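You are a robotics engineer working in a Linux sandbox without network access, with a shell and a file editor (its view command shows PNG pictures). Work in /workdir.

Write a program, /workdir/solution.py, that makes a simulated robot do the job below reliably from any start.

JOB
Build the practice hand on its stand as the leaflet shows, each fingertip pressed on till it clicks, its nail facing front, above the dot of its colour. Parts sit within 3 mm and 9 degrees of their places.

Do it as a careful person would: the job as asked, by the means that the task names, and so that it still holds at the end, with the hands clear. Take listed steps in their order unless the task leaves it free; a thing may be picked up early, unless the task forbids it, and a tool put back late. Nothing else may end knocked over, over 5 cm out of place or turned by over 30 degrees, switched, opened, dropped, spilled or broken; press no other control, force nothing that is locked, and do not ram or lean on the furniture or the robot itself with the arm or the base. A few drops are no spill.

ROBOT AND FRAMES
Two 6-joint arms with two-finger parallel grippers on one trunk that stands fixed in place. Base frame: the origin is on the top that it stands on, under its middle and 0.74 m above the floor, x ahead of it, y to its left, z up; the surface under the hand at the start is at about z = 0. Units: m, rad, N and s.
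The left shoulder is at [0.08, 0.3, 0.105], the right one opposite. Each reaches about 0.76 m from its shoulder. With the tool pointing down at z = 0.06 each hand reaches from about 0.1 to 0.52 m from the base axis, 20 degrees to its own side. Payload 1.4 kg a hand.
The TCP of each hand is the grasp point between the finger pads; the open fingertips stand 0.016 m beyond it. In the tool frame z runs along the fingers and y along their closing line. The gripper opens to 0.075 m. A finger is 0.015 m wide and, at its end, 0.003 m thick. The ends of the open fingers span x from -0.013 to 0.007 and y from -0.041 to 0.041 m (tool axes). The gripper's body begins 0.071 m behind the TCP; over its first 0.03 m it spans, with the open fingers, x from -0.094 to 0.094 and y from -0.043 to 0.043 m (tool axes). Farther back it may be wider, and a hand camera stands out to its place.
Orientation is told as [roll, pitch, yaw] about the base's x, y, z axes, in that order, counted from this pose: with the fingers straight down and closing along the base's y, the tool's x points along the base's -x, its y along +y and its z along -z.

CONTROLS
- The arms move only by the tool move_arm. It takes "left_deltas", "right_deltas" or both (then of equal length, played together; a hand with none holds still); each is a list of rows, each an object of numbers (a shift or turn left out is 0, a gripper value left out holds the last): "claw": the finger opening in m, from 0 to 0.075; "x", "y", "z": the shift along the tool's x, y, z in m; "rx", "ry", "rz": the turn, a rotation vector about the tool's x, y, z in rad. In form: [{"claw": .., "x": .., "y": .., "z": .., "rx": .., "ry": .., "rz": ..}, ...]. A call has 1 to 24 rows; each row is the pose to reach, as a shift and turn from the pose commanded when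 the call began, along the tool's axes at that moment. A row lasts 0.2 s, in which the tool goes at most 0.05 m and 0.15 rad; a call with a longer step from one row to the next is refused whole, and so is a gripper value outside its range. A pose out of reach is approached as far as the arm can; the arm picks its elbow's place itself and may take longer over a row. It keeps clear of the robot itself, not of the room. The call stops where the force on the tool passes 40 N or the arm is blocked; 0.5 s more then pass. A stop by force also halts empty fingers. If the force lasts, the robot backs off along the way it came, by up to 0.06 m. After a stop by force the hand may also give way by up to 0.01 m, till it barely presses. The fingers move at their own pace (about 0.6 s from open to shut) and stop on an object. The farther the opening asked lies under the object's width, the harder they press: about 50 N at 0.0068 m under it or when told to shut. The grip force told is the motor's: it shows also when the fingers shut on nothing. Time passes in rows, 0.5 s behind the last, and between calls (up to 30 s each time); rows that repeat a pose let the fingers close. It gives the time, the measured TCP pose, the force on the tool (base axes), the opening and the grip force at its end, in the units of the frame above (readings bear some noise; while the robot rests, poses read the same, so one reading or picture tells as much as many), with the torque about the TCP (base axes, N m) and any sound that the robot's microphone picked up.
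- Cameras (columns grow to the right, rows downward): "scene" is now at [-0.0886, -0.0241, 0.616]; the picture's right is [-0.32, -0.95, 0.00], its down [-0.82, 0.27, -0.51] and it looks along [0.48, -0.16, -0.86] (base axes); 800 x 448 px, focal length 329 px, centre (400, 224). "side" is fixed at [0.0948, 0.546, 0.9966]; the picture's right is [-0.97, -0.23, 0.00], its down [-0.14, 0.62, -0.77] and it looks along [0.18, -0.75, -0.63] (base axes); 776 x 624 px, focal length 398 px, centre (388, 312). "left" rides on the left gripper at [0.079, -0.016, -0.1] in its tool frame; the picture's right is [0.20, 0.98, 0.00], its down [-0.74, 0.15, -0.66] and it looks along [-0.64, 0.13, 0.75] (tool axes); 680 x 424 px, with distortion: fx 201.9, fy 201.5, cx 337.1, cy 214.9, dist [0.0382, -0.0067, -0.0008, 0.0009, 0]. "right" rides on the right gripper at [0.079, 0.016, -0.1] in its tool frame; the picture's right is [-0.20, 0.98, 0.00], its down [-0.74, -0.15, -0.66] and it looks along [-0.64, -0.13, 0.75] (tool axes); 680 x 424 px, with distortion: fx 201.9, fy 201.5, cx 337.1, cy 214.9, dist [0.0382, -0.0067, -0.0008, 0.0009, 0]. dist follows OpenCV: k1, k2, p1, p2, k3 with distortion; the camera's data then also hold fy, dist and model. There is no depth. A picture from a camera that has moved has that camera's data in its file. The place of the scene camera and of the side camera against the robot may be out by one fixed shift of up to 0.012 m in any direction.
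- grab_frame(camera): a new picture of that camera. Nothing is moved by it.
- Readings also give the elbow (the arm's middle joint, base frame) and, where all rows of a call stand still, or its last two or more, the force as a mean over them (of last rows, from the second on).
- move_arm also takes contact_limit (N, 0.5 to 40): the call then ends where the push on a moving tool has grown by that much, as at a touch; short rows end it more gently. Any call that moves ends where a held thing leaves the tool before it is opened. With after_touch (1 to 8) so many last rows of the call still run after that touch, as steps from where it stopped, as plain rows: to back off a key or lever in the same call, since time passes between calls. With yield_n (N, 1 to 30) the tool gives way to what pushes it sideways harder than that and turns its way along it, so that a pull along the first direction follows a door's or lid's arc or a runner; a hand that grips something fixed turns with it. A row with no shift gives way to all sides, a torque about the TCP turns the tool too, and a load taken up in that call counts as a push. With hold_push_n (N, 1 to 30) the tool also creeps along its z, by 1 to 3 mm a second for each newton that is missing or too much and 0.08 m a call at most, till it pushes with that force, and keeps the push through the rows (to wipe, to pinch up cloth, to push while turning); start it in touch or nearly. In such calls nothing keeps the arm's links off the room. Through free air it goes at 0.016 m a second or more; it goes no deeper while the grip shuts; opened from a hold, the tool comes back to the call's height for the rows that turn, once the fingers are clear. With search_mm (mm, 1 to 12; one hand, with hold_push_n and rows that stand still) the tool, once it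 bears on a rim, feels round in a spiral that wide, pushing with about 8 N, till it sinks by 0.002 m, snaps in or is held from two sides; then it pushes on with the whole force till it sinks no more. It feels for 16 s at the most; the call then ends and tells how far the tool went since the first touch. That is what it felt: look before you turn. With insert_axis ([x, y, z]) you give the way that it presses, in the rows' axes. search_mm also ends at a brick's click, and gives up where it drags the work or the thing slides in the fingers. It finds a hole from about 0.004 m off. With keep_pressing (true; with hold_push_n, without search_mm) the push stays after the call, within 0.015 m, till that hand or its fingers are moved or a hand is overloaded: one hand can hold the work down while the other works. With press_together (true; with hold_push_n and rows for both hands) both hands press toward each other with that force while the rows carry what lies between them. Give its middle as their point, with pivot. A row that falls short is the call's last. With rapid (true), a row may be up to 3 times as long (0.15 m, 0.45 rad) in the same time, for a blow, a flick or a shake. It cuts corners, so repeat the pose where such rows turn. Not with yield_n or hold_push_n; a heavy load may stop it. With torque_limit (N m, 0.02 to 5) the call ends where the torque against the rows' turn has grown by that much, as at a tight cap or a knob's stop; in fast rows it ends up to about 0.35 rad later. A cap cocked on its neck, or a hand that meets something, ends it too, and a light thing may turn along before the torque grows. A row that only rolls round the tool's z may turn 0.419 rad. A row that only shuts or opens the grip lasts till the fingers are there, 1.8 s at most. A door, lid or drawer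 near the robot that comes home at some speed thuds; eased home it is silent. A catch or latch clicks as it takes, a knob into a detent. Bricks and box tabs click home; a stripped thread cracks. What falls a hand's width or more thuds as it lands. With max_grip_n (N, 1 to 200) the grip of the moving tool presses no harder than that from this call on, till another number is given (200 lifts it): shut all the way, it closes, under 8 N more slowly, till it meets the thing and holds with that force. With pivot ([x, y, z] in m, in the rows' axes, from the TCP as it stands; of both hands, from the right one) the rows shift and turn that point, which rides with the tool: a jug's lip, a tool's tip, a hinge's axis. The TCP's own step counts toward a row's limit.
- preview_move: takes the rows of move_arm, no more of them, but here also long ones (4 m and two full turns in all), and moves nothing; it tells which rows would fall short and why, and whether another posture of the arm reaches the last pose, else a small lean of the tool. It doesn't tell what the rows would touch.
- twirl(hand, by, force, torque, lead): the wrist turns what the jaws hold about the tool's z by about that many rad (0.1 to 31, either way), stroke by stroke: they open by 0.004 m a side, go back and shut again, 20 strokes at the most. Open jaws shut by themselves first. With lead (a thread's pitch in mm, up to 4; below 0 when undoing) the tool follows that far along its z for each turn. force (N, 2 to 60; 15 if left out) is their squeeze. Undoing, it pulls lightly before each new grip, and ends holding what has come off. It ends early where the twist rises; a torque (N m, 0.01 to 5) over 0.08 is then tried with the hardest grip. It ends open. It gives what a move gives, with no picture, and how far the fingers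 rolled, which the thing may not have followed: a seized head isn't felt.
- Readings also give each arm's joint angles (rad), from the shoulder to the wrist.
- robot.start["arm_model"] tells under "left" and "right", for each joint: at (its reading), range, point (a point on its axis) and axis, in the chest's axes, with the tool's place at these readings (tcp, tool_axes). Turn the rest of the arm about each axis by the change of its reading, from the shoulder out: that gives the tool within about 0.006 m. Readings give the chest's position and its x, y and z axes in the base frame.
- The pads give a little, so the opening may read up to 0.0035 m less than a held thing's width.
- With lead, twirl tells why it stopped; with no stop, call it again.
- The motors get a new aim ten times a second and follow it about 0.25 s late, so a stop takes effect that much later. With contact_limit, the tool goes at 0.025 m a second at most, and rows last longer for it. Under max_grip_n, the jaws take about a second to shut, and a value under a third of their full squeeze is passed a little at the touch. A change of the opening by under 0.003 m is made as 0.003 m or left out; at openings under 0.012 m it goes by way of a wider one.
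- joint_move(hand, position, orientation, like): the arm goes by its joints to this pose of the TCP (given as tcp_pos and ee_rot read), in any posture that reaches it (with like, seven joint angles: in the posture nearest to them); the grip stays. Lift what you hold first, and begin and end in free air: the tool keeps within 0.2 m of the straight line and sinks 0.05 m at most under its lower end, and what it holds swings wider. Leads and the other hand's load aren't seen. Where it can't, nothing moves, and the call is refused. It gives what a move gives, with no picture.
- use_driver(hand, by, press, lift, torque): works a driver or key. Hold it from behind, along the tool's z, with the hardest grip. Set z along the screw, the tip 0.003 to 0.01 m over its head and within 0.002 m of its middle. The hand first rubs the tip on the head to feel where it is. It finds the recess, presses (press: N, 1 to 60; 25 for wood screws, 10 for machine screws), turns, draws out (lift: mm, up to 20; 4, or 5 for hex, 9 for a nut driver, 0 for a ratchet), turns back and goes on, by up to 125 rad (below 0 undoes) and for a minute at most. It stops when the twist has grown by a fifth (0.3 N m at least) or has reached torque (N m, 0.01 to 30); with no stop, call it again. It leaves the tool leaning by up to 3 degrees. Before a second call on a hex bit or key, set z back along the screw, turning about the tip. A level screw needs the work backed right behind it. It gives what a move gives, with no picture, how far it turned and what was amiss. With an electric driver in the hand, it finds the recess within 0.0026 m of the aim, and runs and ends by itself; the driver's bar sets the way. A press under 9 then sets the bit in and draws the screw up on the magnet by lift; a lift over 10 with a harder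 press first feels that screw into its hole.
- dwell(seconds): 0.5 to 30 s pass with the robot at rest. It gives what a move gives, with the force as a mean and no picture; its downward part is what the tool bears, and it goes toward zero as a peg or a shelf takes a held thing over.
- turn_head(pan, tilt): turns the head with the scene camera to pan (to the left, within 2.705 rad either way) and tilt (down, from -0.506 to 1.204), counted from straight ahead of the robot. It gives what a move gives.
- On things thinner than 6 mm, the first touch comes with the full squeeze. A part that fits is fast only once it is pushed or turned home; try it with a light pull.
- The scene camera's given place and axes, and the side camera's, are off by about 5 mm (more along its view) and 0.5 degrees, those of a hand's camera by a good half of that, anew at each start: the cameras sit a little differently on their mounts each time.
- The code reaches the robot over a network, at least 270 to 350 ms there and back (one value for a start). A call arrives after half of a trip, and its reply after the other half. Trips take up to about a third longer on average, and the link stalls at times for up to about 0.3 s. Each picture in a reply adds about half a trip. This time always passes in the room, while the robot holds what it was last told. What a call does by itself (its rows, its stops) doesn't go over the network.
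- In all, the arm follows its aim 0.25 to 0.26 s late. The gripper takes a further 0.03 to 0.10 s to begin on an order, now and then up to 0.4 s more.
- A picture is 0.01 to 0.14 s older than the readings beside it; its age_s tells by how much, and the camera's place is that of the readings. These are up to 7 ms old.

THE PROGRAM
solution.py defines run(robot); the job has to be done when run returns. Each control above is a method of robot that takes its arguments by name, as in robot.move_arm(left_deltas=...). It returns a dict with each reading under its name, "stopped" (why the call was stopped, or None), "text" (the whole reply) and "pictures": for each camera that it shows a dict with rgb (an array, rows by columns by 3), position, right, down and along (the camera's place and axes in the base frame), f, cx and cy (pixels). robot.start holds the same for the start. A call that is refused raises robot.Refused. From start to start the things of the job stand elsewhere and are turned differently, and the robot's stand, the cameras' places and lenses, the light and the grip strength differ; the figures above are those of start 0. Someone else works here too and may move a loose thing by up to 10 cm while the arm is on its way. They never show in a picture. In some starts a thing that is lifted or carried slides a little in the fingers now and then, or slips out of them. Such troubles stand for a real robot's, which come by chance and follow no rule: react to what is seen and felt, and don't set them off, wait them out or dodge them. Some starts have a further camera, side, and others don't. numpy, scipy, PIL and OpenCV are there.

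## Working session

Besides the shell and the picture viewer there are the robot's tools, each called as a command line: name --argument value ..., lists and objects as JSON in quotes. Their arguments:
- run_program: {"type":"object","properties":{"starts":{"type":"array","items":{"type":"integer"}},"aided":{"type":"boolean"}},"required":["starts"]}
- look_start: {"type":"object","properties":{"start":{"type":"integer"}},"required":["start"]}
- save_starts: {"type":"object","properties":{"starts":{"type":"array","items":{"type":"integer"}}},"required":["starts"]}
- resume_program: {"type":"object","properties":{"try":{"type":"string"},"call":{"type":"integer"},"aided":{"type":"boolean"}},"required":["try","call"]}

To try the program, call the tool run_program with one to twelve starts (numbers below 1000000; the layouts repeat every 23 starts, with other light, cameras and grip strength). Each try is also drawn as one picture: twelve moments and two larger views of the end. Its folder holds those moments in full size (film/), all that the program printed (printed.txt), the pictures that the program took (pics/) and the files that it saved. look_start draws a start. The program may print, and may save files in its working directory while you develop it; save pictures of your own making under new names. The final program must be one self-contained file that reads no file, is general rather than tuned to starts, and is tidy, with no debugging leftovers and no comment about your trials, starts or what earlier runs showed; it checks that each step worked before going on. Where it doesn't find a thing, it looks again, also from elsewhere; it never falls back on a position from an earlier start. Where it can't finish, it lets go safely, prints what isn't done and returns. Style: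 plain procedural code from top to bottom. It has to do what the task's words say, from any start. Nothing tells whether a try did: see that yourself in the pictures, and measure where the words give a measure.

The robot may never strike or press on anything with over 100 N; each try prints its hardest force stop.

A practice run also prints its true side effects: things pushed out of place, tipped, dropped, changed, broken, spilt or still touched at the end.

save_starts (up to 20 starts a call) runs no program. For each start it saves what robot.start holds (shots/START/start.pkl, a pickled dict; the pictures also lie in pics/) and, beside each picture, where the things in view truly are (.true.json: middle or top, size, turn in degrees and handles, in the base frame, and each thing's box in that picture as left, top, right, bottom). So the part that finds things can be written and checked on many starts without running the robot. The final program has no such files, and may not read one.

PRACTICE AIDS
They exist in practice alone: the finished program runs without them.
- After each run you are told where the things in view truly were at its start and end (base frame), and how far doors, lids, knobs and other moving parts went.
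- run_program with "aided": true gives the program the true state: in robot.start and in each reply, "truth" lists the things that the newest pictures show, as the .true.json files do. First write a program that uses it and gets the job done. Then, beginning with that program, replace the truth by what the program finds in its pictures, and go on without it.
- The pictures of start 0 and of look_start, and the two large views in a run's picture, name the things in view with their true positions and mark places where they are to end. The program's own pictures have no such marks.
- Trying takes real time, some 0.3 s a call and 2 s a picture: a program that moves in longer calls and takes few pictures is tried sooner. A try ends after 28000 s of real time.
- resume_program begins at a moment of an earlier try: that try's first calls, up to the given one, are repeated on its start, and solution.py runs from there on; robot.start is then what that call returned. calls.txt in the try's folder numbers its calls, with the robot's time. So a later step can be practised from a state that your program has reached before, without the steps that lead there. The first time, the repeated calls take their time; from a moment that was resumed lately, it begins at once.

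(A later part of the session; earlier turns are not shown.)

run_program --starts '[135,137,116,118,121,123,126,128]'

```text
start 135: the program ran to its end; ended at 1345 s after 647 calls; force stops 0; side effects: none; picture: runs/047_start135/film.png
truly, at the start (base frame, m): hand stand middle [0.397, -0.264, 0.012], turned 108.0 degrees; practice little finger middle [0.12, -0.127, 0.033], turned 135.0 degrees; wrist piece middle [0.603, -0.423, 0.033], turned 139.0 degrees; palm piece middle [0.469, -0.594, 0.039], turned -41.0 degrees; practice finger middle [0.175, -0.182, 0.041], turned 135.0 degrees; practice long finger middle [0.093, -0.1, 0.047], turned 135.0 degrees; practice finger middle [0.065, -0.072, 0.041], turned 135.0 degrees; practice thumb middle [0.112, 0.046, 0.027], turned -118.0 degrees; blue fingertip middle [0.219, -0.084, 0.034], turned 135.0 degrees; teal fingertip middle [0.136, -0.001, 0.034], turned 135.0 degrees; yellow fingertip middle [0.246, -0.111, 0.034], turned 135.0 degrees; pink fingertip middle [0.164, -0.029, 0.034], turned 135.0 degrees; red fingertip middle [0.191, -0.056, 0.034], turned 135.0 degrees; palm holder middle [0.567, -0.465, 0.01], turned 139.0 degrees; practice hand leaflet middle [0.242, -0.549, 0.133], turned 141.0 degrees; finger holder middle [0.156, -0.092, 0.012], turned 135.0 degrees
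truly, at the end (base frame, m): hand stand middle [0.397, -0.264, 0.012], turned 108.0 degrees; practice little finger middle [0.4, -0.298, 0.163], turned 110.0 degrees; wrist piece middle [0.389, -0.267, 0.037], turned 109.0 degrees; palm piece middle [0.384, -0.255, 0.097], turned 110.0 degrees; practice finger middle [0.392, -0.278, 0.171], turned 110.0 degrees; practice long finger middle [0.385, -0.257, 0.177], turned -70.0 degrees; practice finger middle [0.377, -0.236, 0.171], turned 110.0 degrees; practice thumb middle [0.368, -0.21, 0.129], turned 110.0 degrees; blue fingertip middle [0.4, -0.298, 0.2], turned 111.0 degrees; teal fingertip middle [0.393, -0.277, 0.216], turned 110.0 degrees; yellow fingertip middle [0.385, -0.256, 0.228], turned 110.0 degrees; pink fingertip middle [0.378, -0.236, 0.216], turned 110.0 degrees; red fingertip middle [0.368, -0.21, 0.164], turned 110.0 degrees; practice hand leaflet middle [0.242, -0.55, 0.133], turned 141.0 degrees

start 137: the program ran to its end; ended at 1667 s after 718 calls; force stops 0; side effects: none; picture: runs/047_start137/film.png
truly, at the start (base frame, m): hand stand middle [0.361, -0.261, 0.012], turned -155.0 degrees; practice little finger middle [0.114, -0.117, 0.033], turned 135.0 degrees; wrist piece middle [0.576, -0.434, 0.033], turned 122.0 degrees; palm piece middle [0.487, -0.489, 0.055], turned 122.0 degrees; practice finger middle [0.169, -0.171, 0.041], turned 135.0 degrees; practice long finger middle [0.086, -0.089, 0.047], turned 135.0 degrees; practice finger middle [0.058, -0.062, 0.041], turned 135.0 degrees; practice thumb middle [0.269, -0.134, 0.027], turned -48.0 degrees; blue fingertip middle [0.212, -0.073, 0.034], turned 135.0 degrees; teal fingertip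 middle [0.142, 0.013, 0.024], turned 29.0 degrees; yellow fingertip middle [0.24, -0.1, 0.034], turned 135.0 degrees; pink fingertip middle [0.157, -0.018, 0.034], turned 135.0 degrees; red fingertip middle [0.184, -0.045, 0.034], turned 135.0 degrees; palm holder middle [0.529, -0.463, 0.01], turned 122.0 degrees; practice hand leaflet middle [0.238, -0.556, 0.133], turned 139.0 degrees; wax warmer middle [0.521, -0.203, -0.156], turned 135.0 degrees
truly, at the end (base frame, m): hand stand middle [0.361, -0.261, 0.012], turned -155.0 degrees; practice little finger middle [0.394, -0.254, 0.163], turned 24.0 degrees; wrist piece middle [0.365, -0.268, 0.037], turned -156.0 degrees; palm piece middle [0.353, -0.273, 0.097], turned -156.0 degrees; practice finger middle [0.374, -0.263, 0.171], turned 24.0 degrees; practice long finger middle [0.355, -0.272, 0.177], turned 24.0 degrees; practice finger middle [0.334, -0.281, 0.171], turned 24.0 degrees; practice thumb middle [0.309, -0.293, 0.129], turned 24.0 degrees; blue fingertip middle [0.394, -0.254, 0.2], turned -154.0 degrees; teal fingertip middle [0.374, -0.263, 0.216], turned -154.0 degrees; yellow fingertip middle [0.354, -0.272, 0.228], turned -154.0 degrees; pink fingertip middle [0.334, -0.281, 0.216], turned -153.0 degrees; red fingertip middle [0.308, -0.293, 0.164], turned -157.0 degrees; practice hand leaflet middle [0.238, -0.556, 0.133], turned 139.0 degrees

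start 116: the program ran to its end; ended at 1506 s after 715 calls; force stops 0; side effects: none; picture: runs/047_start116/film.png
truly, at the start (base frame, m): hand stand middle [0.139, 0.06, 0.012], turned 4.0 degrees; practice little finger middle [0.321, -0.217, 0.033], turned -87.0 degrees; wrist piece middle [0.228, 0.294, 0.033], turned -96.0 degrees; palm piece middle [0.333, 0.283, 0.055], turned -96.0 degrees; practice finger middle [0.316, -0.139, 0.041], turned -87.0 degrees; practice long finger middle [0.323, -0.256, 0.047], turned -87.0 degrees; practice finger middle [0.326, -0.295, 0.041], turned -87.0 degrees; yellow fingertip middle [0.216, -0.145, 0.034], turned -87.0 degrees; pink fingertip middle [0.223, -0.262, 0.034], turned -87.0 degrees; red fingertip middle [0.221, -0.223, 0.034], turned -87.0 degrees; palm holder middle [0.283, 0.289, 0.01], turned -96.0 degrees; finger holder middle [0.271, -0.22, 0.012], turned -87.0 degrees; practice hand leaflet middle [0.525, 0.14, 0.133], turned -90.0 degrees; buffer block middle [0.608, -0.3, 0.023], turned -110.0 degrees; purple t-shirt middle [0.399, -0.556, 0.046], its own corners (two of the hem, then the upper outer ends) [[0.497, -0.599, 0.002], [0.465, -0.58, 0.002], [0.495, -0.517, 0.031], [0.494, -0.53, 0.004]], the middle of its top edge [0.34, -0.535, 0.079], 12% lying open; practice nail stick middle [0.668, -0.18, 0.014], turned -170.0 degrees
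truly, at the end (base frame, m): hand stand middle [0.139, 0.06, 0.012], turned 4.0 degrees; practice little finger middle [0.106, 0.065, 0.163], turned 4.0 degrees; wrist piece middle [0.139, 0.068, 0.037], turned -176.0 degrees; palm piece middle [0.152, 0.068, 0.097], turned 4.0 degrees; practice finger middle [0.128, 0.066, 0.171], turned 4.0 degrees; practice long finger middle [0.15, 0.068, 0.177], turned 4.0 degrees; practice finger middle [0.172, 0.069, 0.171], turned 4.0 degrees; practice thumb middle [0.2, 0.071, 0.129], turned 4.0 degrees; blue fingertip middle [0.106, 0.065, 0.2], turned 2.0 degrees; teal fingertip middle [0.128, 0.066, 0.217], turned 4.0 degrees; yellow fingertip middle [0.15, 0.067, 0.228], turned 2.0 degrees; pink fingertip middle [0.172, 0.069, 0.216], turned 3.0 degrees; red fingertip middle [0.2, 0.071, 0.165], turned 5.0 degrees; purple t-shirt middle [0.399, -0.556, 0.046], its own corners (two of the hem, then the upper outer ends) [[0.497, -0.599, 0.002], [0.465, -0.58, 0.002], [0.495, -0.517, 0.031], [0.494, -0.53, 0.004]], the middle of its top edge [0.34, -0.535, 0.079], 12% lying open
truly, parts that move: nail drill bit turns from 0 (shut) to 360 (open) degrees: -0 at the start, -0 to -0 on the way, -0 at the end

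start 118: the program ran to its end; ended at 1528 s after 689 calls; force stops 0; side effects: none; picture: runs/047_start118/film.png
truly, at the start (base frame, m): hand stand middle [0.273, -0.211, 0.012], turned 57.0 degrees; practice little finger middle [0.367, -0.495, 0.033], turned -86.0 degrees; wrist piece middle [0.271, 0.119, 0.033], turned -98.0 degrees; palm piece middle [0.375, 0.104, 0.055], turned -98.0 degrees; practice finger middle [0.362, -0.418, 0.041], turned -86.0 degrees; practice long finger middle [0.369, -0.534, 0.047], turned -86.0 degrees; practice finger middle [0.372, -0.573, 0.041], turned -86.0 degrees; practice thumb middle [0.124, -0.58, 0.01], turned 98.0 degrees; blue fingertip middle [0.264, -0.463, 0.034], turned -86.0 degrees; teal fingertip middle [0.282, -0.595, 0.024], turned -47.0 degrees; yellow fingertip middle [0.28, -0.403, 0.024], turned -178.0 degrees; pink fingertip middle [0.269, -0.541, 0.034], turned -86.0 degrees; red fingertip middle [0.266, -0.502, 0.034], turned -86.0 degrees; finger holder middle [0.317, -0.499, 0.012], turned -86.0 degrees; palm holder middle [0.326, 0.111, 0.01], turned -98.0 degrees; purple t-shirt middle [0.449, -0.806, 0.046], its own corners (two of the hem, then the upper outer ends) [[0.547, -0.849, 0.002], [0.515, -0.83, 0.002], [0.545, -0.767, 0.031], [0.544, -0.78, 0.004]], the middle of its top edge [0.39, -0.785, 0.079], 12% lying open
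truly, at the end (base frame, m): hand stand middle [0.273, -0.211, 0.012], turned 57.0 degrees; practice little finger middle [0.247, -0.234, 0.163], turned 57.0 degrees; wrist piece middle [0.266, -0.207, 0.037], turned -123.0 degrees; palm piece middle [0.272, -0.196, 0.097], turned 57.0 degrees; practice finger middle [0.26, -0.216, 0.171], turned 57.0 degrees; practice long finger middle [0.271, -0.197, 0.177], turned 57.0 degrees; practice finger middle [0.283, -0.179, 0.171], turned 57.0 degrees; blue fingertip middle [0.248, -0.234, 0.201], turned 56.0 degrees; teal fingertip middle [0.26, -0.216, 0.216], turned 57.0 degrees; yellow fingertip middle [0.272, -0.197, 0.229], turned 57.0 degrees; pink fingertip middle [0.284, -0.179, 0.216], turned 58.0 degrees; red fingertip middle [0.299, -0.156, 0.164], turned 57.0 degrees; finger holder middle [0.317, -0.499, 0.012], turned -86.0 degrees
truly, parts that move: nail drill bit turns from 0 (shut) to 360 (open) degrees: -0 at the start, -0 to -0 on the way, -0 at the end

start 121: the program ran to its end; ended at 3997 s after 1513 calls; force stops 0; side effects: none; picture: runs/047_start121/film.png
truly, at the start (base frame, m): hand stand middle [0.247, -0.209, 0.012], turned 75.0 degrees; practice little finger middle [0.355, -0.475, 0.033], turned -90.0 degrees; wrist piece middle [0.205, 0.099, 0.033], turned -93.0 degrees; palm piece middle [0.31, 0.093, 0.055], turned -93.0 degrees; practice finger middle [0.355, -0.397, 0.041], turned -90.0 degrees; practice long finger middle [0.355, -0.514, 0.047], turned -90.0 degrees; practice finger middle [0.355, -0.553, 0.041], turned -90.0 degrees; practice thumb middle [0.442, -0.527, 0.027], turned 161.0 degrees; blue fingertip middle [0.255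, -0.436, 0.034], turned -90.0 degrees; teal fingertip middle [0.255, -0.553, 0.034], turned -90.0 degrees; yellow fingertip middle [0.255, -0.397, 0.034], turned -90.0 degrees; pink fingertip middle [0.236, -0.507, 0.024], turned -153.0 degrees; red fingertip middle [0.255, -0.475, 0.034], turned -90.0 degrees; finger holder middle [0.305, -0.475, 0.012], turned -90.0 degrees; palm holder middle [0.26, 0.097, 0.01], turned -93.0 degrees; purple t-shirt middle [0.449, -0.806, 0.046], its own corners (two of the hem, then the upper outer ends) [[0.547, -0.849, 0.002], [0.515, -0.83, 0.002], [0.545, -0.767, 0.031], [0.544, -0.78, 0.004]], the middle of its top edge [0.39, -0.785, 0.079], 12% lying open
truly, at the end (base frame, m): hand stand middle [0.247, -0.209, 0.012], turned 75.0 degrees; practice little finger middle [0.23, -0.238, 0.163], turned -106.0 degrees; wrist piece middle [0.24, -0.207, 0.037], turned -106.0 degrees; palm piece middle [0.244, -0.194, 0.097], turned 74.0 degrees; practice finger middle [0.237, -0.217, 0.171], turned -106.0 degrees; practice long finger middle [0.243, -0.196, 0.177], turned 76.0 degrees; practice finger middle [0.249, -0.175, 0.171], turned 74.0 degrees; practice thumb middle [0.256, -0.148, 0.129], turned -106.0 degrees; blue fingertip middle [0.231, -0.238, 0.2], turned 72.0 degrees; teal fingertip middle [0.237, -0.217, 0.217], turned 72.0 degrees; yellow fingertip middle [0.244, -0.196, 0.229], turned 75.0 degrees; pink fingertip middle [0.249, -0.175, 0.216], turned 76.0 degrees; red fingertip middle [0.257, -0.148, 0.165], turned 75.0 degrees; finger holder middle [0.305, -0.475, 0.012], turned -90.0 degrees
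truly, parts that move: nail drill bit turns from 0 (shut) to 360 (open) degrees: -0 at the start, -0 to -0 on the way, -0 at the end

start 123: the program ran to its end; ended at 1497 s after 691 calls; force stops 0; side effects: none; picture: runs/047_start123/film.png
truly, at the start (base frame, m): hand stand middle [0.319, -0.213, 0.012], turned 123.0 degrees; practice little finger middle [0.12, -0.127, 0.033], turned 135.0 degrees; wrist piece middle [0.531, -0.332, 0.031], turned -29.0 degrees; palm piece middle [0.438, -0.417, 0.016], turned -115.0 degrees; practice finger middle [0.175, -0.182, 0.041], turned 135.0 degrees; practice long finger middle [0.093, -0.1, 0.047], turned 135.0 degrees; practice finger middle [0.065, -0.072, 0.041], turned 135.0 degrees; practice thumb middle [0.175, -0.234, 0.027], turned -86.0 degrees; blue fingertip middle [0.219, -0.084, 0.034], turned 135.0 degrees; teal fingertip middle [0.136, -0.001, 0.034], turned 135.0 degrees; yellow fingertip middle [0.246, -0.111, 0.034], turned 135.0 degrees; pink fingertip middle [0.164, -0.029, 0.034], turned 135.0 degrees; red fingertip middle [0.191, -0.056, 0.034], turned 135.0 degrees; practice hand leaflet middle [0.303, -0.547, 0.133], turned 141.0 degrees; palm holder middle [0.615, -0.425, 0.01], turned 152.0 degrees; finger holder middle [0.156, -0.092, 0.012], turned 135.0 degrees
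truly, at the end (base frame, m): hand stand middle [0.319, -0.213, 0.012], turned 123.0 degrees; practice little finger middle [0.33, -0.246, 0.163], turned 122.0 degrees; wrist piece middle [0.313, -0.217, 0.037], turned -58.0 degrees; palm piece middle [0.306, -0.207, 0.097], turned 122.0 degrees; practice finger middle [0.318, -0.227, 0.171], turned 122.0 degrees; practice long finger middle [0.307, -0.209, 0.177], turned -58.0 degrees; practice finger middle [0.295, -0.19, 0.171], turned 122.0 degrees; practice thumb middle [0.28, -0.166, 0.129], turned -58.0 degrees; blue fingertip middle [0.331, -0.246, 0.2], turned 122.0 degrees; teal fingertip middle [0.319, -0.227, 0.216], turned 122.0 degrees; yellow fingertip middle [0.307, -0.208, 0.228], turned 123.0 degrees; pink fingertip middle [0.295, -0.19, 0.216], turned 123.0 degrees; red fingertip middle [0.281, -0.166, 0.165], turned 123.0 degrees; practice hand leaflet middle [0.303, -0.547, 0.133], turned 141.0 degrees

start 126: the program ran to its end; ended at 2710 s after 1103 calls; force stops 0; side effects: none; picture: runs/047_start126/film.png
truly, at the start (base frame, m): hand stand middle [0.208, 0.058, 0.012], turned 32.0 degrees; practice little finger middle [0.305, -0.225, 0.033], turned -90.0 degrees; wrist piece middle [0.154, 0.179, 0.031], turned 4.0 degrees; palm piece middle [0.324, 0.306, 0.055], turned -81.0 degrees; practice finger middle [0.305, -0.147, 0.041], turned -90.0 degrees; practice long finger middle [0.305, -0.264, 0.047], turned -90.0 degrees; practice finger middle [0.305, -0.303, 0.041], turned -90.0 degrees; practice thumb middle [0.39, -0.184, 0.027], turned 150.0 degrees; blue fingertip middle [0.205, -0.186, 0.034], turned -90.0 degrees; teal fingertip middle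 [0.219, -0.317, 0.024], turned -82.0 degrees; yellow fingertip middle [0.205, -0.147, 0.034], turned -90.0 degrees; pink fingertip middle [0.205, -0.264, 0.034], turned -90.0 degrees; red fingertip middle [0.205, -0.225, 0.034], turned -90.0 degrees; palm holder middle [0.274, 0.299, 0.01], turned -81.0 degrees; practice hand leaflet middle [0.525, 0.14, 0.133], turned -90.0 degrees; finger holder middle [0.255, -0.225, 0.012], turned -90.0 degrees
truly, at the end (base frame, m): hand stand middle [0.208, 0.058, 0.012], turned 32.0 degrees; practice little finger middle [0.175, 0.046, 0.163], turned -148.0 degrees; wrist piece middle [0.203, 0.064, 0.037], turned -148.0 degrees; palm piece middle [0.214, 0.071, 0.097], turned 32.0 degrees; practice finger middle [0.194, 0.058, 0.171], turned -148.0 degrees; practice long finger middle [0.212, 0.07, 0.177], turned -148.0 degrees; practice finger middle [0.231, 0.081, 0.171], turned 33.0 degrees; practice thumb middle [0.255, 0.096, 0.129], turned 32.0 degrees; blue fingertip middle [0.176, 0.046, 0.2], turned 34.0 degrees; teal fingertip middle [0.194, 0.057, 0.216], turned 35.0 degrees; yellow fingertip middle [0.213, 0.069, 0.228], turned 34.0 degrees; pink fingertip middle [0.232, 0.081, 0.216], turned 34.0 degrees; red fingertip middle [0.255, 0.096, 0.165], turned 33.0 degrees; purple t-shirt middle [0.399, -0.556, 0.046], its own corners (two of the hem, then the upper outer ends) [[0.497, -0.599, 0.002], [0.465, -0.58, 0.002], [0.495, -0.517, 0.031], [0.494, -0.53, 0.004]], the middle of its top edge [0.34, -0.535, 0.079], 12% lying open
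truly, parts that move: nail drill bit turns from 0 (shut) to 360 (open) degrees: -0 at the start, -0 to -0 on the way, -0 at the end

start 128: the program ran to its end; ended at 1770 s after 795 calls; force stops 1, the hardest at 40 N; side effects: none; picture: runs/047_start128/film.png
truly, at the start (base frame, m): hand stand middle [0.246, -0.188, 0.012], turned 2.0 degrees; practice little finger middle [0.367, -0.47, 0.033], turned -85.0 degrees; wrist piece middle [0.24, 0.125, 0.033], turned -88.0 degrees; palm piece middle [0.345, 0.127, 0.055], turned -88.0 degrees; practice finger middle [0.36, -0.392, 0.041], turned -85.0 degrees; practice long finger middle [0.37, -0.509, 0.047], turned -85.0 degrees; practice finger middle [0.373, -0.548, 0.041], turned -85.0 degrees; practice thumb middle [0.137, -0.565, 0.01], turned -84.0 degrees; blue fingertip middle [0.264, -0.44, 0.034], turned -85.0 degrees; teal fingertip middle [0.273, -0.556, 0.034], turned -85.0 degrees; yellow fingertip middle [0.274, -0.407, 0.024], turned -21.0 degrees; pink fingertip middle [0.27, -0.517, 0.034], turned -85.0 degrees; red fingertip middle [0.267, -0.478, 0.034], turned -85.0 degrees; palm holder middle [0.295, 0.126, 0.01], turned -88.0 degrees; finger holder middle [0.317, -0.474, 0.012], turned -85.0 degrees; panel holder middle [0.23, -0.645, -0.202], turned -90.0 degrees
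truly, at the end (base frame, m): hand stand middle [0.246, -0.188, 0.012], turned 2.0 degrees; practice little finger middle [0.213, -0.181, 0.163], turned 2.0 degrees; wrist piece middle [0.245, -0.18, 0.037], turned -178.0 degrees; palm piece middle [0.258, -0.179, 0.097], turned 2.0 degrees; practice finger middle [0.234, -0.18, 0.171], turned 2.0 degrees; practice long finger middle [0.256, -0.179, 0.177], turned 1.0 degrees; practice finger middle [0.279, -0.179, 0.171], turned 2.0 degrees; practice thumb middle [0.307, -0.177, 0.129], turned -178.0 degrees; blue fingertip middle [0.213, -0.182, 0.201], turned 1.0 degrees; teal fingertip middle [0.234, -0.181, 0.217], turned 1.0 degrees; yellow fingertip middle [0.256, -0.18, 0.228], turned 1.0 degrees; pink fingertip middle [0.279, -0.179, 0.217], turned 1.0 degrees; red fingertip middle [0.307, -0.178, 0.164], turned 0.0 degrees; finger holder middle [0.317, -0.474, 0.012], turned -85.0 degrees
truly, parts that move: nail drill bit turns from 0 (shut) to 360 (open) degrees: -0 at the start, -0 to -0 on the way, -0 at the end
```

```bash
cd /workdir; python3 lg.py 047 | cut -c1-700 | head -150
```

```text
## 047_start116 miss[thumb]; ID None 4; ID thumb 4/88; wrist L t10 p180 0.6; palm L t15 p-0 0.9 S!; thumb R t90 p90 Nlie > L t55 p90 Nup > L t20 p180 15.1; thumb L t55 p90 Nup > L t20 p180 9.0; thumb L t20 p180 0.9; little R t30 p90 0.8; ring R t30 p90 1.4; index R t30 p90 0.7; long R t35 p15 2.0; red L t35 p-0 3.5 e5.4/5.7 32N(-3,-0)
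   TROUBLE RuntimeError('the red tip does not click') work:110>build:83>move_part:83>move_part:69>press:90>press:215 cpu 122 call 406
   miss[]; miss[]; red L t15 p-0 2.2 e2.4/2.1 snap 14N(2,2); blue R t20 p90 2.6 e5.5/5.4 snap 26N(-1,-1); teal R t5 p-0 Nup > R t25 p90 5.9; teal R t25 p90 2.8 e5.1/5.3 snap 23N(-1,-1); pink R t5 p180 Nup > R t25 p90 5.7; pink R t25 p90 2.7 e5.9/5.6 snap 14N(-1,-1); yellow R t30 p90 2.5 e5.7/5.6 snap 18.5N(-1,-1); miss[]; BUILT
   END cpu 158 call 715
## 047_start118 miss[thumb, yellow tip, teal tip]; ID yellow tip 4/92; ID teal tip 4/92; ID thumb 4/88; wrist R t20 p180 0.5; palm L t5 p180 psock > R t40 p-0 4.6; palm R t40 p-0 0.7; thumb R t55 p-135 Nup > R t20 p180 9.3; thumb R t20 p180 0.8; little R t30 p-0 0.9; ring R t25 p-0 0.8; index R t25 p-0 0.6; long R t30 p-0 1.0; red R t10 p-0 1.3 e4.7/4.9 snap 15.5N(2,0); blue R t40 p-0 2.9 e5.7/5.9 snap 14N(-2,0); teal R t50 p-90 Nup > R t40 p-0 7.7 
   TROUBLE RuntimeError('the teal tip is not where it was') work:110>build:83>move_part:83>move_part:61>grasp:51>come_near:109><lambda>:51>make_sure:18 cpu 93 call 462
   miss[teal tip]; miss[teal tip]; ID None 4; ID teal tip 4/93; teal R t55 p-75 8.1 e5.1/5.3 snap 11N(-1,-1); pink R t30 p-0 2.2 e5.0/5.3 snap 12.5N(-1,1); yellow R t55 p-90 Nup > R t40 p-0 8.5; yellow R t40 p-0 3.7 e5.6/5.4 snap 17N(-0,0); miss[]; BUILT
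   END cpu 135 call 689
## 047_start121 miss[thumb, pink tip]; ID thumb 4/0; ID None 4; ID pink tip 4/91; wrist R t20 p180 0.5 L4; palm L t-5 p-0 psock > R t30 p-0 5.2; palm R t30 p-0 0.7; thumb R t20 p180 0.9; little R t30 p90 1.0; ring R t25 p165 1.3; index R t25 p-0 0.7; long R t30 p-0 1.2; red R t15 p-0 1.4 e5.3/5.5 snap 23N(3,1); blue R t10 p-0 Nup > L t55 p180 9.0; blue L t55 p180 6.0 L4 e5.8/5.5 snap 15.5N(0,1); teal R t10 p-0 Nup > L t55 p180 8.4; teal L t55 p180 5.4 e5.8/5.7 snap 23N(1,1); pink R t-80 p90 Nlie > L t60 p-90 14.9; pink L t60 p-90 7.3 L2 W2 e5.9/5.7 snap 23N(0,1); yellow R t-0 p-0 Nup > L t55 p180 8.7; yellow L t55 p180 5.3 L3 W3 e3.6/3.9 27.5N(-1,-0)
   ! call 807 move_arm stopped in row 3 (left hand): the arm was blocked (hand on something outside); the commanded pose is now the measured one ['stopped in row 3 (left hand): the arm was blocked (hand 
   TROUBLE RuntimeError('the move was stopped (stopped in row 3 (left hand): the arm was blocked (hand on something outside); the commanded pose is now the measured one)') work:110>build:83>move_part:83>move_part:69>press:90>press:214>push:160>bear:131>send:60 cp
   TROUBLE RuntimeError('the yellow tip is not where it was') let_go:230>make_sure:18 cpu 145 call 812
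   miss[yellow tip]; miss[yellow tip]; ID None 4; ID None 4; ID None 4; miss[long finger, yellow tip]; miss[yellow tip]; ID None 4; ID None 4
   TROUBLE RuntimeError('the yellow tip cannot be found or taken yet') work:110>build:87 cpu 201 call 956
   miss[long finger, yellow tip]; miss[long finger, yellow tip]; ID long finger 4/89; ID None 4; ID None 4; miss[yellow tip]; miss[yellow tip]; ID None 3; long L t-90 p-90 Nlie > R t55 p90 fsock > R t35 p-0 16.1; long R t55 p90 fsock > R t35 p-0 8.5; long R t35 p-0 3.6 L2 
   ! call 1175 move_arm None ['heard: thud']
   TROUBLE RuntimeError('the yellow tip cannot be found or taken yet') work:110>build:87 cpu 273 call 1194
   miss[yellow tip]; miss[yellow tip]; ID yellow tip 4/94; yellow NONE; yellow NONE; shoved yellow [ 0.345 -0.181  0.01 ] 
   TROUBLE RuntimeError('the yellow tip cannot be found or taken yet') work:110>build:87 cpu 642 call 1253
   miss[yellow tip]; miss[yellow tip]; ID yellow tip 4/92; yellow NONE; yellow NONE; shoved yellow [ 0.355 -0.223  0.009] 
   TROUBLE RuntimeError('the yellow tip cannot be found or taken yet') work:110>build:87 cpu 690 call 1315
   miss[yellow tip]; miss[yellow tip]; ID yellow tip 4/92; yellow NONE; yellow NONE; shoved yellow [ 0.363 -0.253  0.009] 
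   TROUBLE RuntimeError('the yellow tip cannot be found or taken yet') work:110>build:87 cpu 904 call 1379
   miss[yellow tip]; miss[yellow tip]; ID yellow tip 4/91; yellow R t80 p-90 Nlie > L t70 p-90 13.0; yellow L t70 p-90 8.5 e5.7/5.8 snap 18.5N(0,2); miss[]; BUILT
   END cpu 936 call 1513
## 047_start123 miss[wrist, palm, thumb]; ID palm 4/92; ID wrist 4/8; ID thumb 4/0; wrist R t15 p180 0.5; palm R t-90 p90 wlie > L t45 p180 12.0 
   TROUBLE RuntimeError('the palm is not where it was') work:110>build:83>move_part:83>move_part:61>grasp:51>come_near:109><lambda>:51>make_sure:18 cpu 51 call 117
   miss[palm]; miss[palm]; ID palm 4/92; palm R t-80 p90 wlie > L t-5 p180 wlie > L t45 p180 17.0; palm R t120 p-90 wlie > L t45 p180 10.8; palm L t45 p180 3.2; thumb R t10 p180 1.5; little R t20 p-90 0.9; ring R t30 p-150 1.8; index R t25 p-90 0.7; long R t30 p30 2.3; red L t40 p180 2.5 L2 W2 e5.8/5.6 snap 23N(2,-0); blue R t20 p-90 2.2 e5.6/5.6 snap 21.5N(-0,1); teal R t20 p-90 3.3 e5.5/5.5 snap 14N(1,0); pink R t20 p-90 2.6 e5.5/5.7 snap 21.5N(1,0); yellow R t-5 p-90 Nup > R t25 p-90 6.0; yellow R t25 p-90 2.8 W1 e5.6/5.9 snap 23N(1,0); miss[]; BUILT
   END cpu 133 call 691
## 047_start126 miss[wrist, thumb, teal tip]; ID thumb 4/0; ID wrist 4/8; ID None 4; ID teal tip 4/92; wrist L t10 p180 0.5 L4; palm L t10 p-0 0.8 L4; thumb R t25 p180 1.0 
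   TROUBLE RuntimeError('the thumb is not held level over its place') work:110>build:83>move_part:83>move_part:64>bring:203>insert:192>land:131 cpu 59 call 252
   TROUBLE RuntimeError('the thumb is not where it was') let_go:230>make_sure:18 cpu 61 call 269
   miss[thumb]; miss[thumb]; ID None 4; ID thumb 4/89; thumb NONE; little R t30 p180 1.2 L3 W3; ring R t25 p180 0.7; index R t30 p-0 0.8; long R t30 p180 1.0; thumb NONE; shoved thumb [ 0.408 -0.238  0.011] 
   TROUBLE RuntimeError('the thumb cannot be found or taken yet') work:110>build:87 cpu 245 call 496
   miss[thumb]; miss[thumb]; ID thumb 4/89; thumb NONE; thumb NONE; shoved thumb [ 0.406 -0.282  0.011] 
   TROUBLE RuntimeError('the thumb cannot be found or taken yet') work:110>build:87 cpu 355 call 557
   miss[thumb]; miss[thumb]; ID thumb 4/89; thumb R t80 p90 Nlie > R t55 p90 Nup > L t-0 p-0 14.8; thumb R t55 p90 Nup > L t10 p-0 8.9; thumb L t10 p-0 1.0; red R t5 p90 Nup > R t30 p-0 5.3; red R t30 p-0 2.3 e6.0/6.0 32N(2,-0)
   TROUBLE RuntimeError('the red tip does not click') work:110>build:83>move_part:83>move_part:69>press:90>press:215 cpu 448 call 778
   miss[]; miss[]; red R t25 p-0 3.5 e3.4/3.1 snap 23N(3,0); blue R t30 p90 2.9 e5.7/5.6 snap 20N(-2,-1); teal R t-100 p90 Nlie > L t55 p-90 12.3; teal L t50 p-90 3.8 e5.7/6.2 snap 15.5N(-1,1); pink R t-0 p-0 Nup > R t35 p-0 5.3; pink R t35 p-0 2.3 W1 e5.8/5.6 snap 23N(-1,-1); yellow R t45 p90 3.4 e5.7/5.6 snap 15.5N(-1,-0); miss[]; BUILT
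   END cpu 489 call 1103
## 047_start128 miss[thumb, yellow tip]; ID yellow tip 4/91; ID None 4; ID thumb 4/87; wrist R t20 p180 0.5 W2; palm L t-0 p-0 psock > R t40 p-0 4.9; palm R t40 p-0 0.7; thumb R t55 p15 Nup > R t20 p-0 8.8 S!; thumb R t20 p-0 0.8; little R t30 p-0 0.9; ring R t25 p-0 0.8; index R t25 p-0 0.6; long R t30 p-0 0.9; red R t15 p-0 1.4 e4.2/5.6 snap 20N(1,-1); blue R t45 p-0 3.0 e5.8/6.0 snap 14N(-2,-1)
   TROUBLE RuntimeError('the blue tip is not where it was') work:110>build:83>move_part:83>move_part:72>let_go:230>make_sure:18 cpu 91 call 465
   miss[]; miss[]; teal R t40 p-0 3.1 e5.5/5.5 snap 18.5N(-1,-1); pink R t30 p-0 2.3 
   ! call 578 move_arm stopped in row 4 (right hand): the force on the tool passed its limit at 40 N (the readings are from after the stop); the commanded pose is now the measured one ['stopped in row 4 
   TROUBLE RuntimeError('the move was stopped (stopped in row 4 (right hand): the force on the tool passed its limit at 40 N (the readings are from after the stop); the commanded pose is now the measured one)') work:110>build:83>move_part:83>move_part:64>bring:20
   miss[pink tip]; miss[]; pink R t45 p-0 2.9 e5.7/5.4 snap 17N(-0,-1); yellow R t90 p-75 Nlie > L t55 p-90 13.1; yellow L t55 p-90 4.2 L4 W2 e6.0/5.4 snap 23N(1,1); miss[]; BUILT
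   END cpu 146 call 795
## 047_start135 miss[palm, thumb]; ID thumb 4/0; ID palm 4/49; wrist R t40 p180 0.8; palm R t-50 p100 wlie > L t70 p-0 Nup > R t20 p180 23.2; palm R t-80 p90 wlie > L t70 p180 23.1; palm L t5 p-0 Nup > R t20 p180 8.7; palm R t25 p180 0.9; thumb R t25 p15 1.8; little R t15 p-90 1.1; ring R t25 p-120 1.9; index R t30 p-90 0.7; long R t30 p30 2.4 L4; red R t40 p-90 3.2 e5.1/6.1 snap 15.5N(2,2); blue R t20 p-90 2.9 e5.9/5.9 snap 15.5N(0,2); teal R t25 p-90 2.9 W2 e5.8/5.6 snap 21.5N(-1,0); pink R t25 p-90 2.9 W1 e5.8/5.9 snap 23N(1,2); yellow R t30 p-90 2.6 W1 e5.4/5.5 snap 20N(0,2); miss[]; BUILT
   END cpu 107 call 647
## 047_start137 miss[thumb, teal tip]; ID thumb 4/0; ID teal tip 4/91; wrist R t40 p180 0.7; palm R t30 p180 0.6; thumb R t20 p180 0.9; little R t30 p-0 0.8; ring R t25 p-0 0.9; index R t30 p-0 0.7; long R t30 p-0 0.9; red R t10 p180 2.3 e4.0/5.8 snap 12.5N(2,-0); blue R t20 p180 2.1 e5.6/5.5 snap 14N(1,0); teal NONE; pink R t10 p-90 Nup > R t25 p180 5.0; pink R t25 p180 2.0 e5.8/5.7 snap 17N(2,-0); yellow R t25 p180 2.6 L2 W1 e5.9/6.0 snap 24.5N(0,0); teal NONE; shoved teal [0.105 0.041 0.025] 
   TROUBLE RuntimeError('the teal tip cannot be found or taken yet') work:110>build:87 cpu 225 call 516
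   miss[teal tip]; miss[teal tip]; ID teal tip 4/81; teal L t70 p-90 Nlie > L t45 p-90 Nup > R t20 p180 12.2; teal L t50 p-90 Nup > R t20 p180 7.5; teal R t20 p180 2.4 e4.9/4.8 snap 12.5N(1,-0)
   TROUBLE RuntimeError('the teal tip is not where it was') work:110>build:83>move_part:83>move_part:72>let_go:230>make_sure:18 cpu 259 call 669
   miss[]; miss[]; miss[]; BUILT
   END cpu 269 call 718
```

```bash
cd /workdir; wc -l src/*; cat src/k_hands.py
```

```text
    83 src/a_math.py
    92 src/b_arm.py
   162 src/c_sight.py
    37 src/d_view.py
   136 src/e_shapes.py
   345 src/f_track.py
   151 src/g_room.py
   139 src/h_move.py
   116 src/i_plan.py
   194 src/i_regrip.py
    40 src/j_find.py
   178 src/j_plates.py
   175 src/j_spots.py
   261 src/k_hands.py
    46 src/l_shove.py
   123 src/m_run.py
  2278 total


# ---------------------------------------------------------------- taking a part

def in_jaws(job, hand, name, spread):
    """Let a held part have moved in the jaws, by millimetres and milliradians in the tool's axes."""
    stir(job, name, where(job, hand), np.array(spread) * MM)


def make_sure(job, hand, name):
    """Look, and make sure that a thing is where it is taken to be, or at least near by."""
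    view, root = look(job, hand), name
    while job['things'][root]['on'] is not None:
        root = job['things'][root]['on']
    spread = doubt(5, 3, 0.05, 0.1) if root in PLATES else doubt(3, 12, 0.5, 0.2)
    if support(view, root) < 0.45 and search_near(job, view, root, shift(*where(job, root)[:3, 3]), spread):
        view = look(job, hand)
    require(min(support(view, root), support(view, name) + 0.1) > 0.25, f'the {name} is not where it was')


def check_hold(job, hand, name):
    """Look, and make sure that a part is still in the jaws; find it anew if it has slid in them."""
    view, arm = look(job, hand), job['arms'][hand]
    require(arm['gap'] > 0.008, f'the {name} has left the jaws')
    near = np.array([4, 0.1, 4, 8, 70, 8]) * MM
    far = np.maximum(near, [0.3 * SHAPES[name]['radius'], 0, 0.3 * SHAPES[name]['radius'], 0, 0.35, 0])
    searches = (max(0.35, 0.87 * arm['support']), near, 14), (0.7 * arm['support'], far, 50, 0.42), (0.55 * arm['support'], far, 100, 0.42)
    for _ in range(5):
        if not any(support(view, name) < poor and search_near(job, view, name, where(job, hand), *search) for poor, *search in searches):
            break
        view = look(job, hand)
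    arm['support'] = max(support(view, name), 0.85 * arm['support'])


def opening_for(job, hand, name, tool, width, least):
    """The opening with which the jaws best come to a part, or leave it: as wide as what stands around allows."""
    q = backward(foot_of(job, hand), np.array([tool @ shift(0, 0, -back) for back in np.linspace(0, BACK_OFF, 4)]))
    slacks, obstacles = np.linspace(least, 0.004 + width / 4, 5), surroundings(job, hand, [name])
    rooms = np.array([room_for(job, hand, q, width + 2 * slack, NO_LOAD, obstacles).min() for slack in slacks])
    return min(width + 2 * slacks[rooms >= np.minimum(slacks, rooms[0] - 0.0003)].max(), 0.075)


def grasp(job, hand, name, grip):
    """Close the jaws on a part."""
    def tool(back):
        return where(job, name) @ grip['tool'] @ shift(0, 0, -back)

    arm, claw = job['arms'][hand], opening_for(job, hand, name, tool(0), grip['width'], SLACK)
    if is_loose(job, name):
        loosen(job, name, doubt(1, 3, 0, 0) if is_upright(name, where(job, name)) else doubt(1, 3))
    come_near(job, hand, lambda: tool(BACK_OFF), claw, lambda: make_sure(job, hand, name), claw)
    make_sure(job, hand, name)
    trim(job, hand, np.eye(4), tool(BACK_OFF), np.array([1.5, 0.7, 3, 25, 25, 25]) * MM, 2)
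    follow(job, hand, straight(job, hand, tool(0)))
    look(job, hand)
    trim(job, hand, np.eye(4), tool(0), np.array([0.9, 0.6, 1.2, 15, 20, 20]) * MM, 3)
    send(job, hand, [arm['aim']], claw=0, max_grip_n=7)
    send(job, hand, [arm['aim']] * 2, claw=0, max_grip_n=200)
    if abs(arm['gap'] - grip['width']) > 0.005:
        back_away(job, hand, claw)
        require(False, f'the jaws did not close on the {name}')
    thing = job['things'][name]
    arm.update(holds=name, clicks=job['clicks'], grip=grip,
               haven=dict(on=thing['on'], seat=thing['pose'], socket=thing['on'] is not None, final=False, cost=0))
    hand_over(job, name, hand)
    in_jaws(job, hand, name, (0.4, 1.0, 0.4, 25, 15, 25))
    loosen(job, name, doubt(0, 8 * skew_of(grip['tool']) * (name in TIPS), 0))
    arm['support'] = support(look(job, hand), name)


def lift(job, hand, name):
    height = peg_length(name) + 0.006 + 2 * slop_at(joints_of(job, hand))
    follow(job, hand, straight(job, hand, moved(where(job, hand), height * EZ), 0.003))
    in_jaws(job, hand, name, (0.3, 0.3, 0.3, 10, 15, 10))
    check_hold(job, hand, name)


def back_away(job, hand, claw):
    """Open the jaws and draw back."""
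    arm = job['arms'][hand]
    relax(job, hand)
    send(job, hand, [arm['aim']] * 2, claw=claw)
    follow(job, hand, straight(job, hand, where(job, hand) @ shift(0, 0, -BACK_OFF), 0.005))


# ---------------------------------------------------------------- putting a part in its place

def carry_over(job, hand, name, on, seat, depth):
    """Bring the held part to a little above the mouth of a place."""
    gap = job['arms'][hand]['gap']

    def tool(above):
        return shift(0, 0, above) @ where(job, on) @ seat @ inverse(job['things'][name]['pose'])

    def check():
        in_jaws(job, hand, name, (0.2, 0.1, 0.2, 4, 6, 4))
        if on is not None:
            make_sure(job, hand, on)
        check_hold(job, hand, name)
        room = room_for(job, hand, backward(foot_of(job, hand), tool(0)[None]), gap, NO_LOAD, surroundings(job, hand))
        require(room > -0.0015, f'there is no room for the gripper as it now holds the {name}')

    height = depth + 0.004 + 2.5 * slop_at(backward(foot_of(job, hand), tool(0)))
    require(np.isfinite(height), f'the place is out of reach as the gripper now holds the {name}')
    come_near(job, hand, lambda: tool(height), gap, check)


def lead_of(name, seat):
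    """The point with which a part comes down on a seat, with level axes, in the part's axes."""
    up = seat[2, :3]
    return pose(seat[:3, :3].T, (SHAPES[name]['hull'] @ up).min() * up)


def misfit(job, name, on, seat):
    """How far a part's leading end is from where it ends up, in the axes of what it goes on."""
    return offset(where(job, on) @ seat @ lead_of(name, seat), where(job, name) @ lead_of(name, seat))


def land(job, hand, name, on, seat, depth, play, aside=np.zeros(3)):
    """Hover over a place and lower the part to its mouth by the shoulder alone, which leaves the other joints still.
    Gives the height at which it stops; if that is above the mouth, it has slid down in the jaws."""
    lead, slop = lead_of(name, seat), slop_at(joints_of(job, hand))
    for height in 0.0015 + slop * np.array([2.5, 1.8]):
        look(job, hand)
        goal = shift(*aside) @ where(job, on) @ seat @ lead @ shift(0, 0, depth + height)
        sinking = joint_slopes(foot_of(job, hand), joints_of(job, hand), goal) @ SHOULDER
        lever, allowed = -sinking[2], np.array([play, play, 0.0005 + slop, 0.012, 0.012, 0.02])
        drift = sinking / lever * [1, 1, 0, 1, 1, 1]
        trim(job, hand, job['things'][name]['pose'] @ lead, nudged(goal, -(height + 0.001) * drift), allowed, drift=drift)
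    now = misfit(job, name, on, seat)
    require(norm(now[3:5]) < 4 * DEG and job['arms'][hand]['gap'] > 0.008, f'the {name} is not held level over its place')
    for _ in range(2):
        q, turn_by = joints_of(job, hand), (now[2] - depth) / lever + max(0.004 / lever, 3 * lever / STIFFNESS[1])
        follow(job, hand, np.linspace(q, q + SHOULDER * turn_by, int(abs(turn_by) * lever / 0.004) + 2)[1:], in_free_air=False)
        now = misfit(job, name, on, seat)
        if now[2] < depth + 0.001:
            return now[2]
    slid = max(now[2] - depth - 0.001, 0)
    job['things'][name]['pose'] = inverse(where(job, hand)) @ moved(where(job, name), -slid * EZ)
    stir(job, name, where(job, hand), np.r_[slid, 0, slid, 0, 0, 0] / 3)
    return now[2]


def set_down(job, hand, name, on, seat):
    """Stand or lay the held part on the table or a holder's top."""
    seat = moved(seat, -height_of(job, name, where(job, on) @ seat) * EZ)
    carry_over(job, hand, name, on, seat, 0)
    require(land(job, hand, name, on, seat, 0, 0.002) < 0.006, f'the {name} does not come down')


def slant_for(name):
    """A plumb push on a tip beside the wrist would tip the hand over: the share of it to add towards the wrist."""
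    return -0.26 * (name == 'red tip')


def push(job, hand, name, on, seat, steps):
    """Push a held part down as it is now turned: each step is a height, a downward force, two sideways forces and a twist."""
    lead, slant = lead_of(name, seat), slant_for(name) * (on in FINGERS)
    end = where(job, on) @ seat @ lead @ spin(EZ, misfit(job, name, on, seat)[5])
    bear(job, hand, job['things'][name]['pose'] @ lead,
         [(end @ shift(0, 0, height), np.array([x + slant * down, y, -down, 0, 0, twist])) for height, down, x, y, twist in steps])
    return misfit(job, name, on, seat)


def slide_home(job, hand, name, on, seat):
    """Ease a part from the mouth of its socket down towards its seat, wiggling where it catches; tells whether it is in."""
    now, wiggles = misfit(job, name, on, seat), [1.5, 2.5, 3.5, 5]
    enough, astray = (0.006, 0.008) if on in FINGERS else (0.0012, 0.004)
    while now[2] > enough and norm(now[:2]) < 0.004:
        before, low = now[2], max(now[2] - 0.005, -0.002)
        now = push(job, hand, name, on, seat, [((before + low) / 2, 1, 0, 0, 0)] + [(low, 2, 0, 0, 0)] * 2)
        if now[2] > max(enough, before - 0.0012):
            if not wiggles:
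                break
            force, low = wiggles.pop(0), now[2] - 0.003
            rounds = np.repeat([0, 180, 90, 270, 45, 225, 135, 315], 2) * DEG
            wiggle = [(low, 3, force * np.cos(t), force * np.sin(t), 0.1 * force * np.sin(2 * t + 1)) for t in rounds]
            now = push(job, hand, name, on, seat, wiggle + [(low, 3, 0, 0, 0)] * 2)
    return now[2] < max(enough, peg_length(name) / 2) and norm(now[:2]) < astray


def insert(job, hand, name, on, seat):
    """Put the held part into its socket, or a tip over its stud; where it misses, try beside that and turned."""
    depth, tries = peg_length(name), np.mgrid[-3:4, -1:2, -3:4].reshape(3, -1).T
    tries = tries[norm(tries * [1, 2.1, 1.05 if name in FINGERS else 2.3]).argsort()]
    notch = min(6.5 * DEG, 0.8 / peg_of(name)[0])
    for k, (ahead, across, twist) in enumerate([tries[0], *tries[:15]]):
        if k % 4 == 0:
            carry_over(job, hand, name, on, seat, depth)
        turned, closing = seat @ spin(EZ, twist * notch), where(job, hand)[:3, 1] * [1, 1, 0]
        aside = 0.0014 * ahead * np.cross(EZ, closing) + 0.0011 * across * closing
        if land(job, hand, name, on, turned, depth, 0.00035, aside) < depth - 0.0015 and slide_home(job, hand, name, on, turned):
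            return
        relax(job, hand)
        shake(job, on)
        in_jaws(job, hand, name, (0.3, 0.1, 0.3, 5, 15, 5))
        above = shift(0, 0, depth + 0.003 + 2.5 * slop_at(joints_of(job, hand)))
        follow(job, hand, straight(job, hand, above @ where(job, on) @ turned @ inverse(job['things'][name]['pose'])))
    require(False, f'the {name} does not go in')


def bring(job, hand, name, place):
    (insert if place['socket'] else set_down)(job, hand, name, place['on'], place['seat'])


def press(job, hand, name):
    """Press a tip on till it clicks, and push back sideways as the hand begins to lean."""
    (on, seat), clicks = SEATS[name], job['arms'][hand]['clicks']
    now, side = misfit(job, name, on, seat), np.zeros(2)
    for force in np.arange(5, 33, 1.5):
        if job['clicks'] == clicks:
            astray = now[:2] + 0.0005 * slant_for(name) * force * EX[:2]
            side = np.clip(side - 250 * astray, -0.25 * force, 0.25 * force)
            now = push(job, hand, name, on, seat, [(now[2] - 0.002, force, *side, 0)] * 3)
    require(job['clicks'] > clicks, f'the {name} does not click')


def let_go(job, hand, name, place):
    """Leave the held part at its place."""
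    arm = job['arms'][hand]
    if place['socket']:
        put(job, name, *(expected_place(job, name) if place['final'] else (place['on'], place['seat'], IN_SOCKET)))
        shake(job, place['on'])
    else:
        hand_over(job, name, None)
        loosen(job, name, doubt(1.5, 4))
        settle(job, name)
    arm['holds'] = None
    back_away(job, hand, opening_for(job, hand, name, where(job, hand), arm['gap'] + 0.0008, LEEWAY if place['final'] else SLACK))
    make_sure(job, hand, name)


def put_aside(job, hand, name):
    """Bring the held part back to where it came from, or else to a free place; gives the place."""
    arm = job['arms'][hand]
    came_from, obstacles = where(job, arm['haven']['on']) @ arm['haven']['seat'], surroundings(job, hand)
    grip = dict(tool=inverse(job['things'][name]['pose'])[None], width=np.array([arm['gap']]), firm=np.array([arm['grip']['firm']]))
    places = [arm['haven']] + resting_places(job, name, came_from)
    costs = np.array([place['cost'] + grip_costs(job, hand, name, grip, place, obstacles)[0] for place in places])
    for k in costs.argsort()[:3]:
        if arm['gap'] > 0.008 and np.isfinite(costs[k]) and attempt(bring, job, hand, name, places[k]):
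            return places[k]
    if arm['gap'] > 0.008:
        job['things'][name]['pose'] = inverse(arm['grip']['tool'])
        T = shift(0, 0, 0.004 + peg_length(name) * arm['haven']['socket']) @ came_from @ arm['grip']['tool']
        come_near(job, hand, lambda: T, arm['gap'])
    return dict(arm['haven'], socket=False)


def put_back(job, hand):
    """Get rid of a part that has not got home; a tip that has not clicked stays on its stud."""
    arm = job['arms'][hand]
    name, place = arm['holds'], arm['haven']
    if arm['gap'] > 0.008 and not place['final']:
        attempt(lift, job, hand, name)
        place = put_aside(job, hand, name)
    if arm['gap'] > 0.008:
        attempt(let_go, job, hand, name, place)
    else:
        forget(job, name)
        arm['holds'] = None
```

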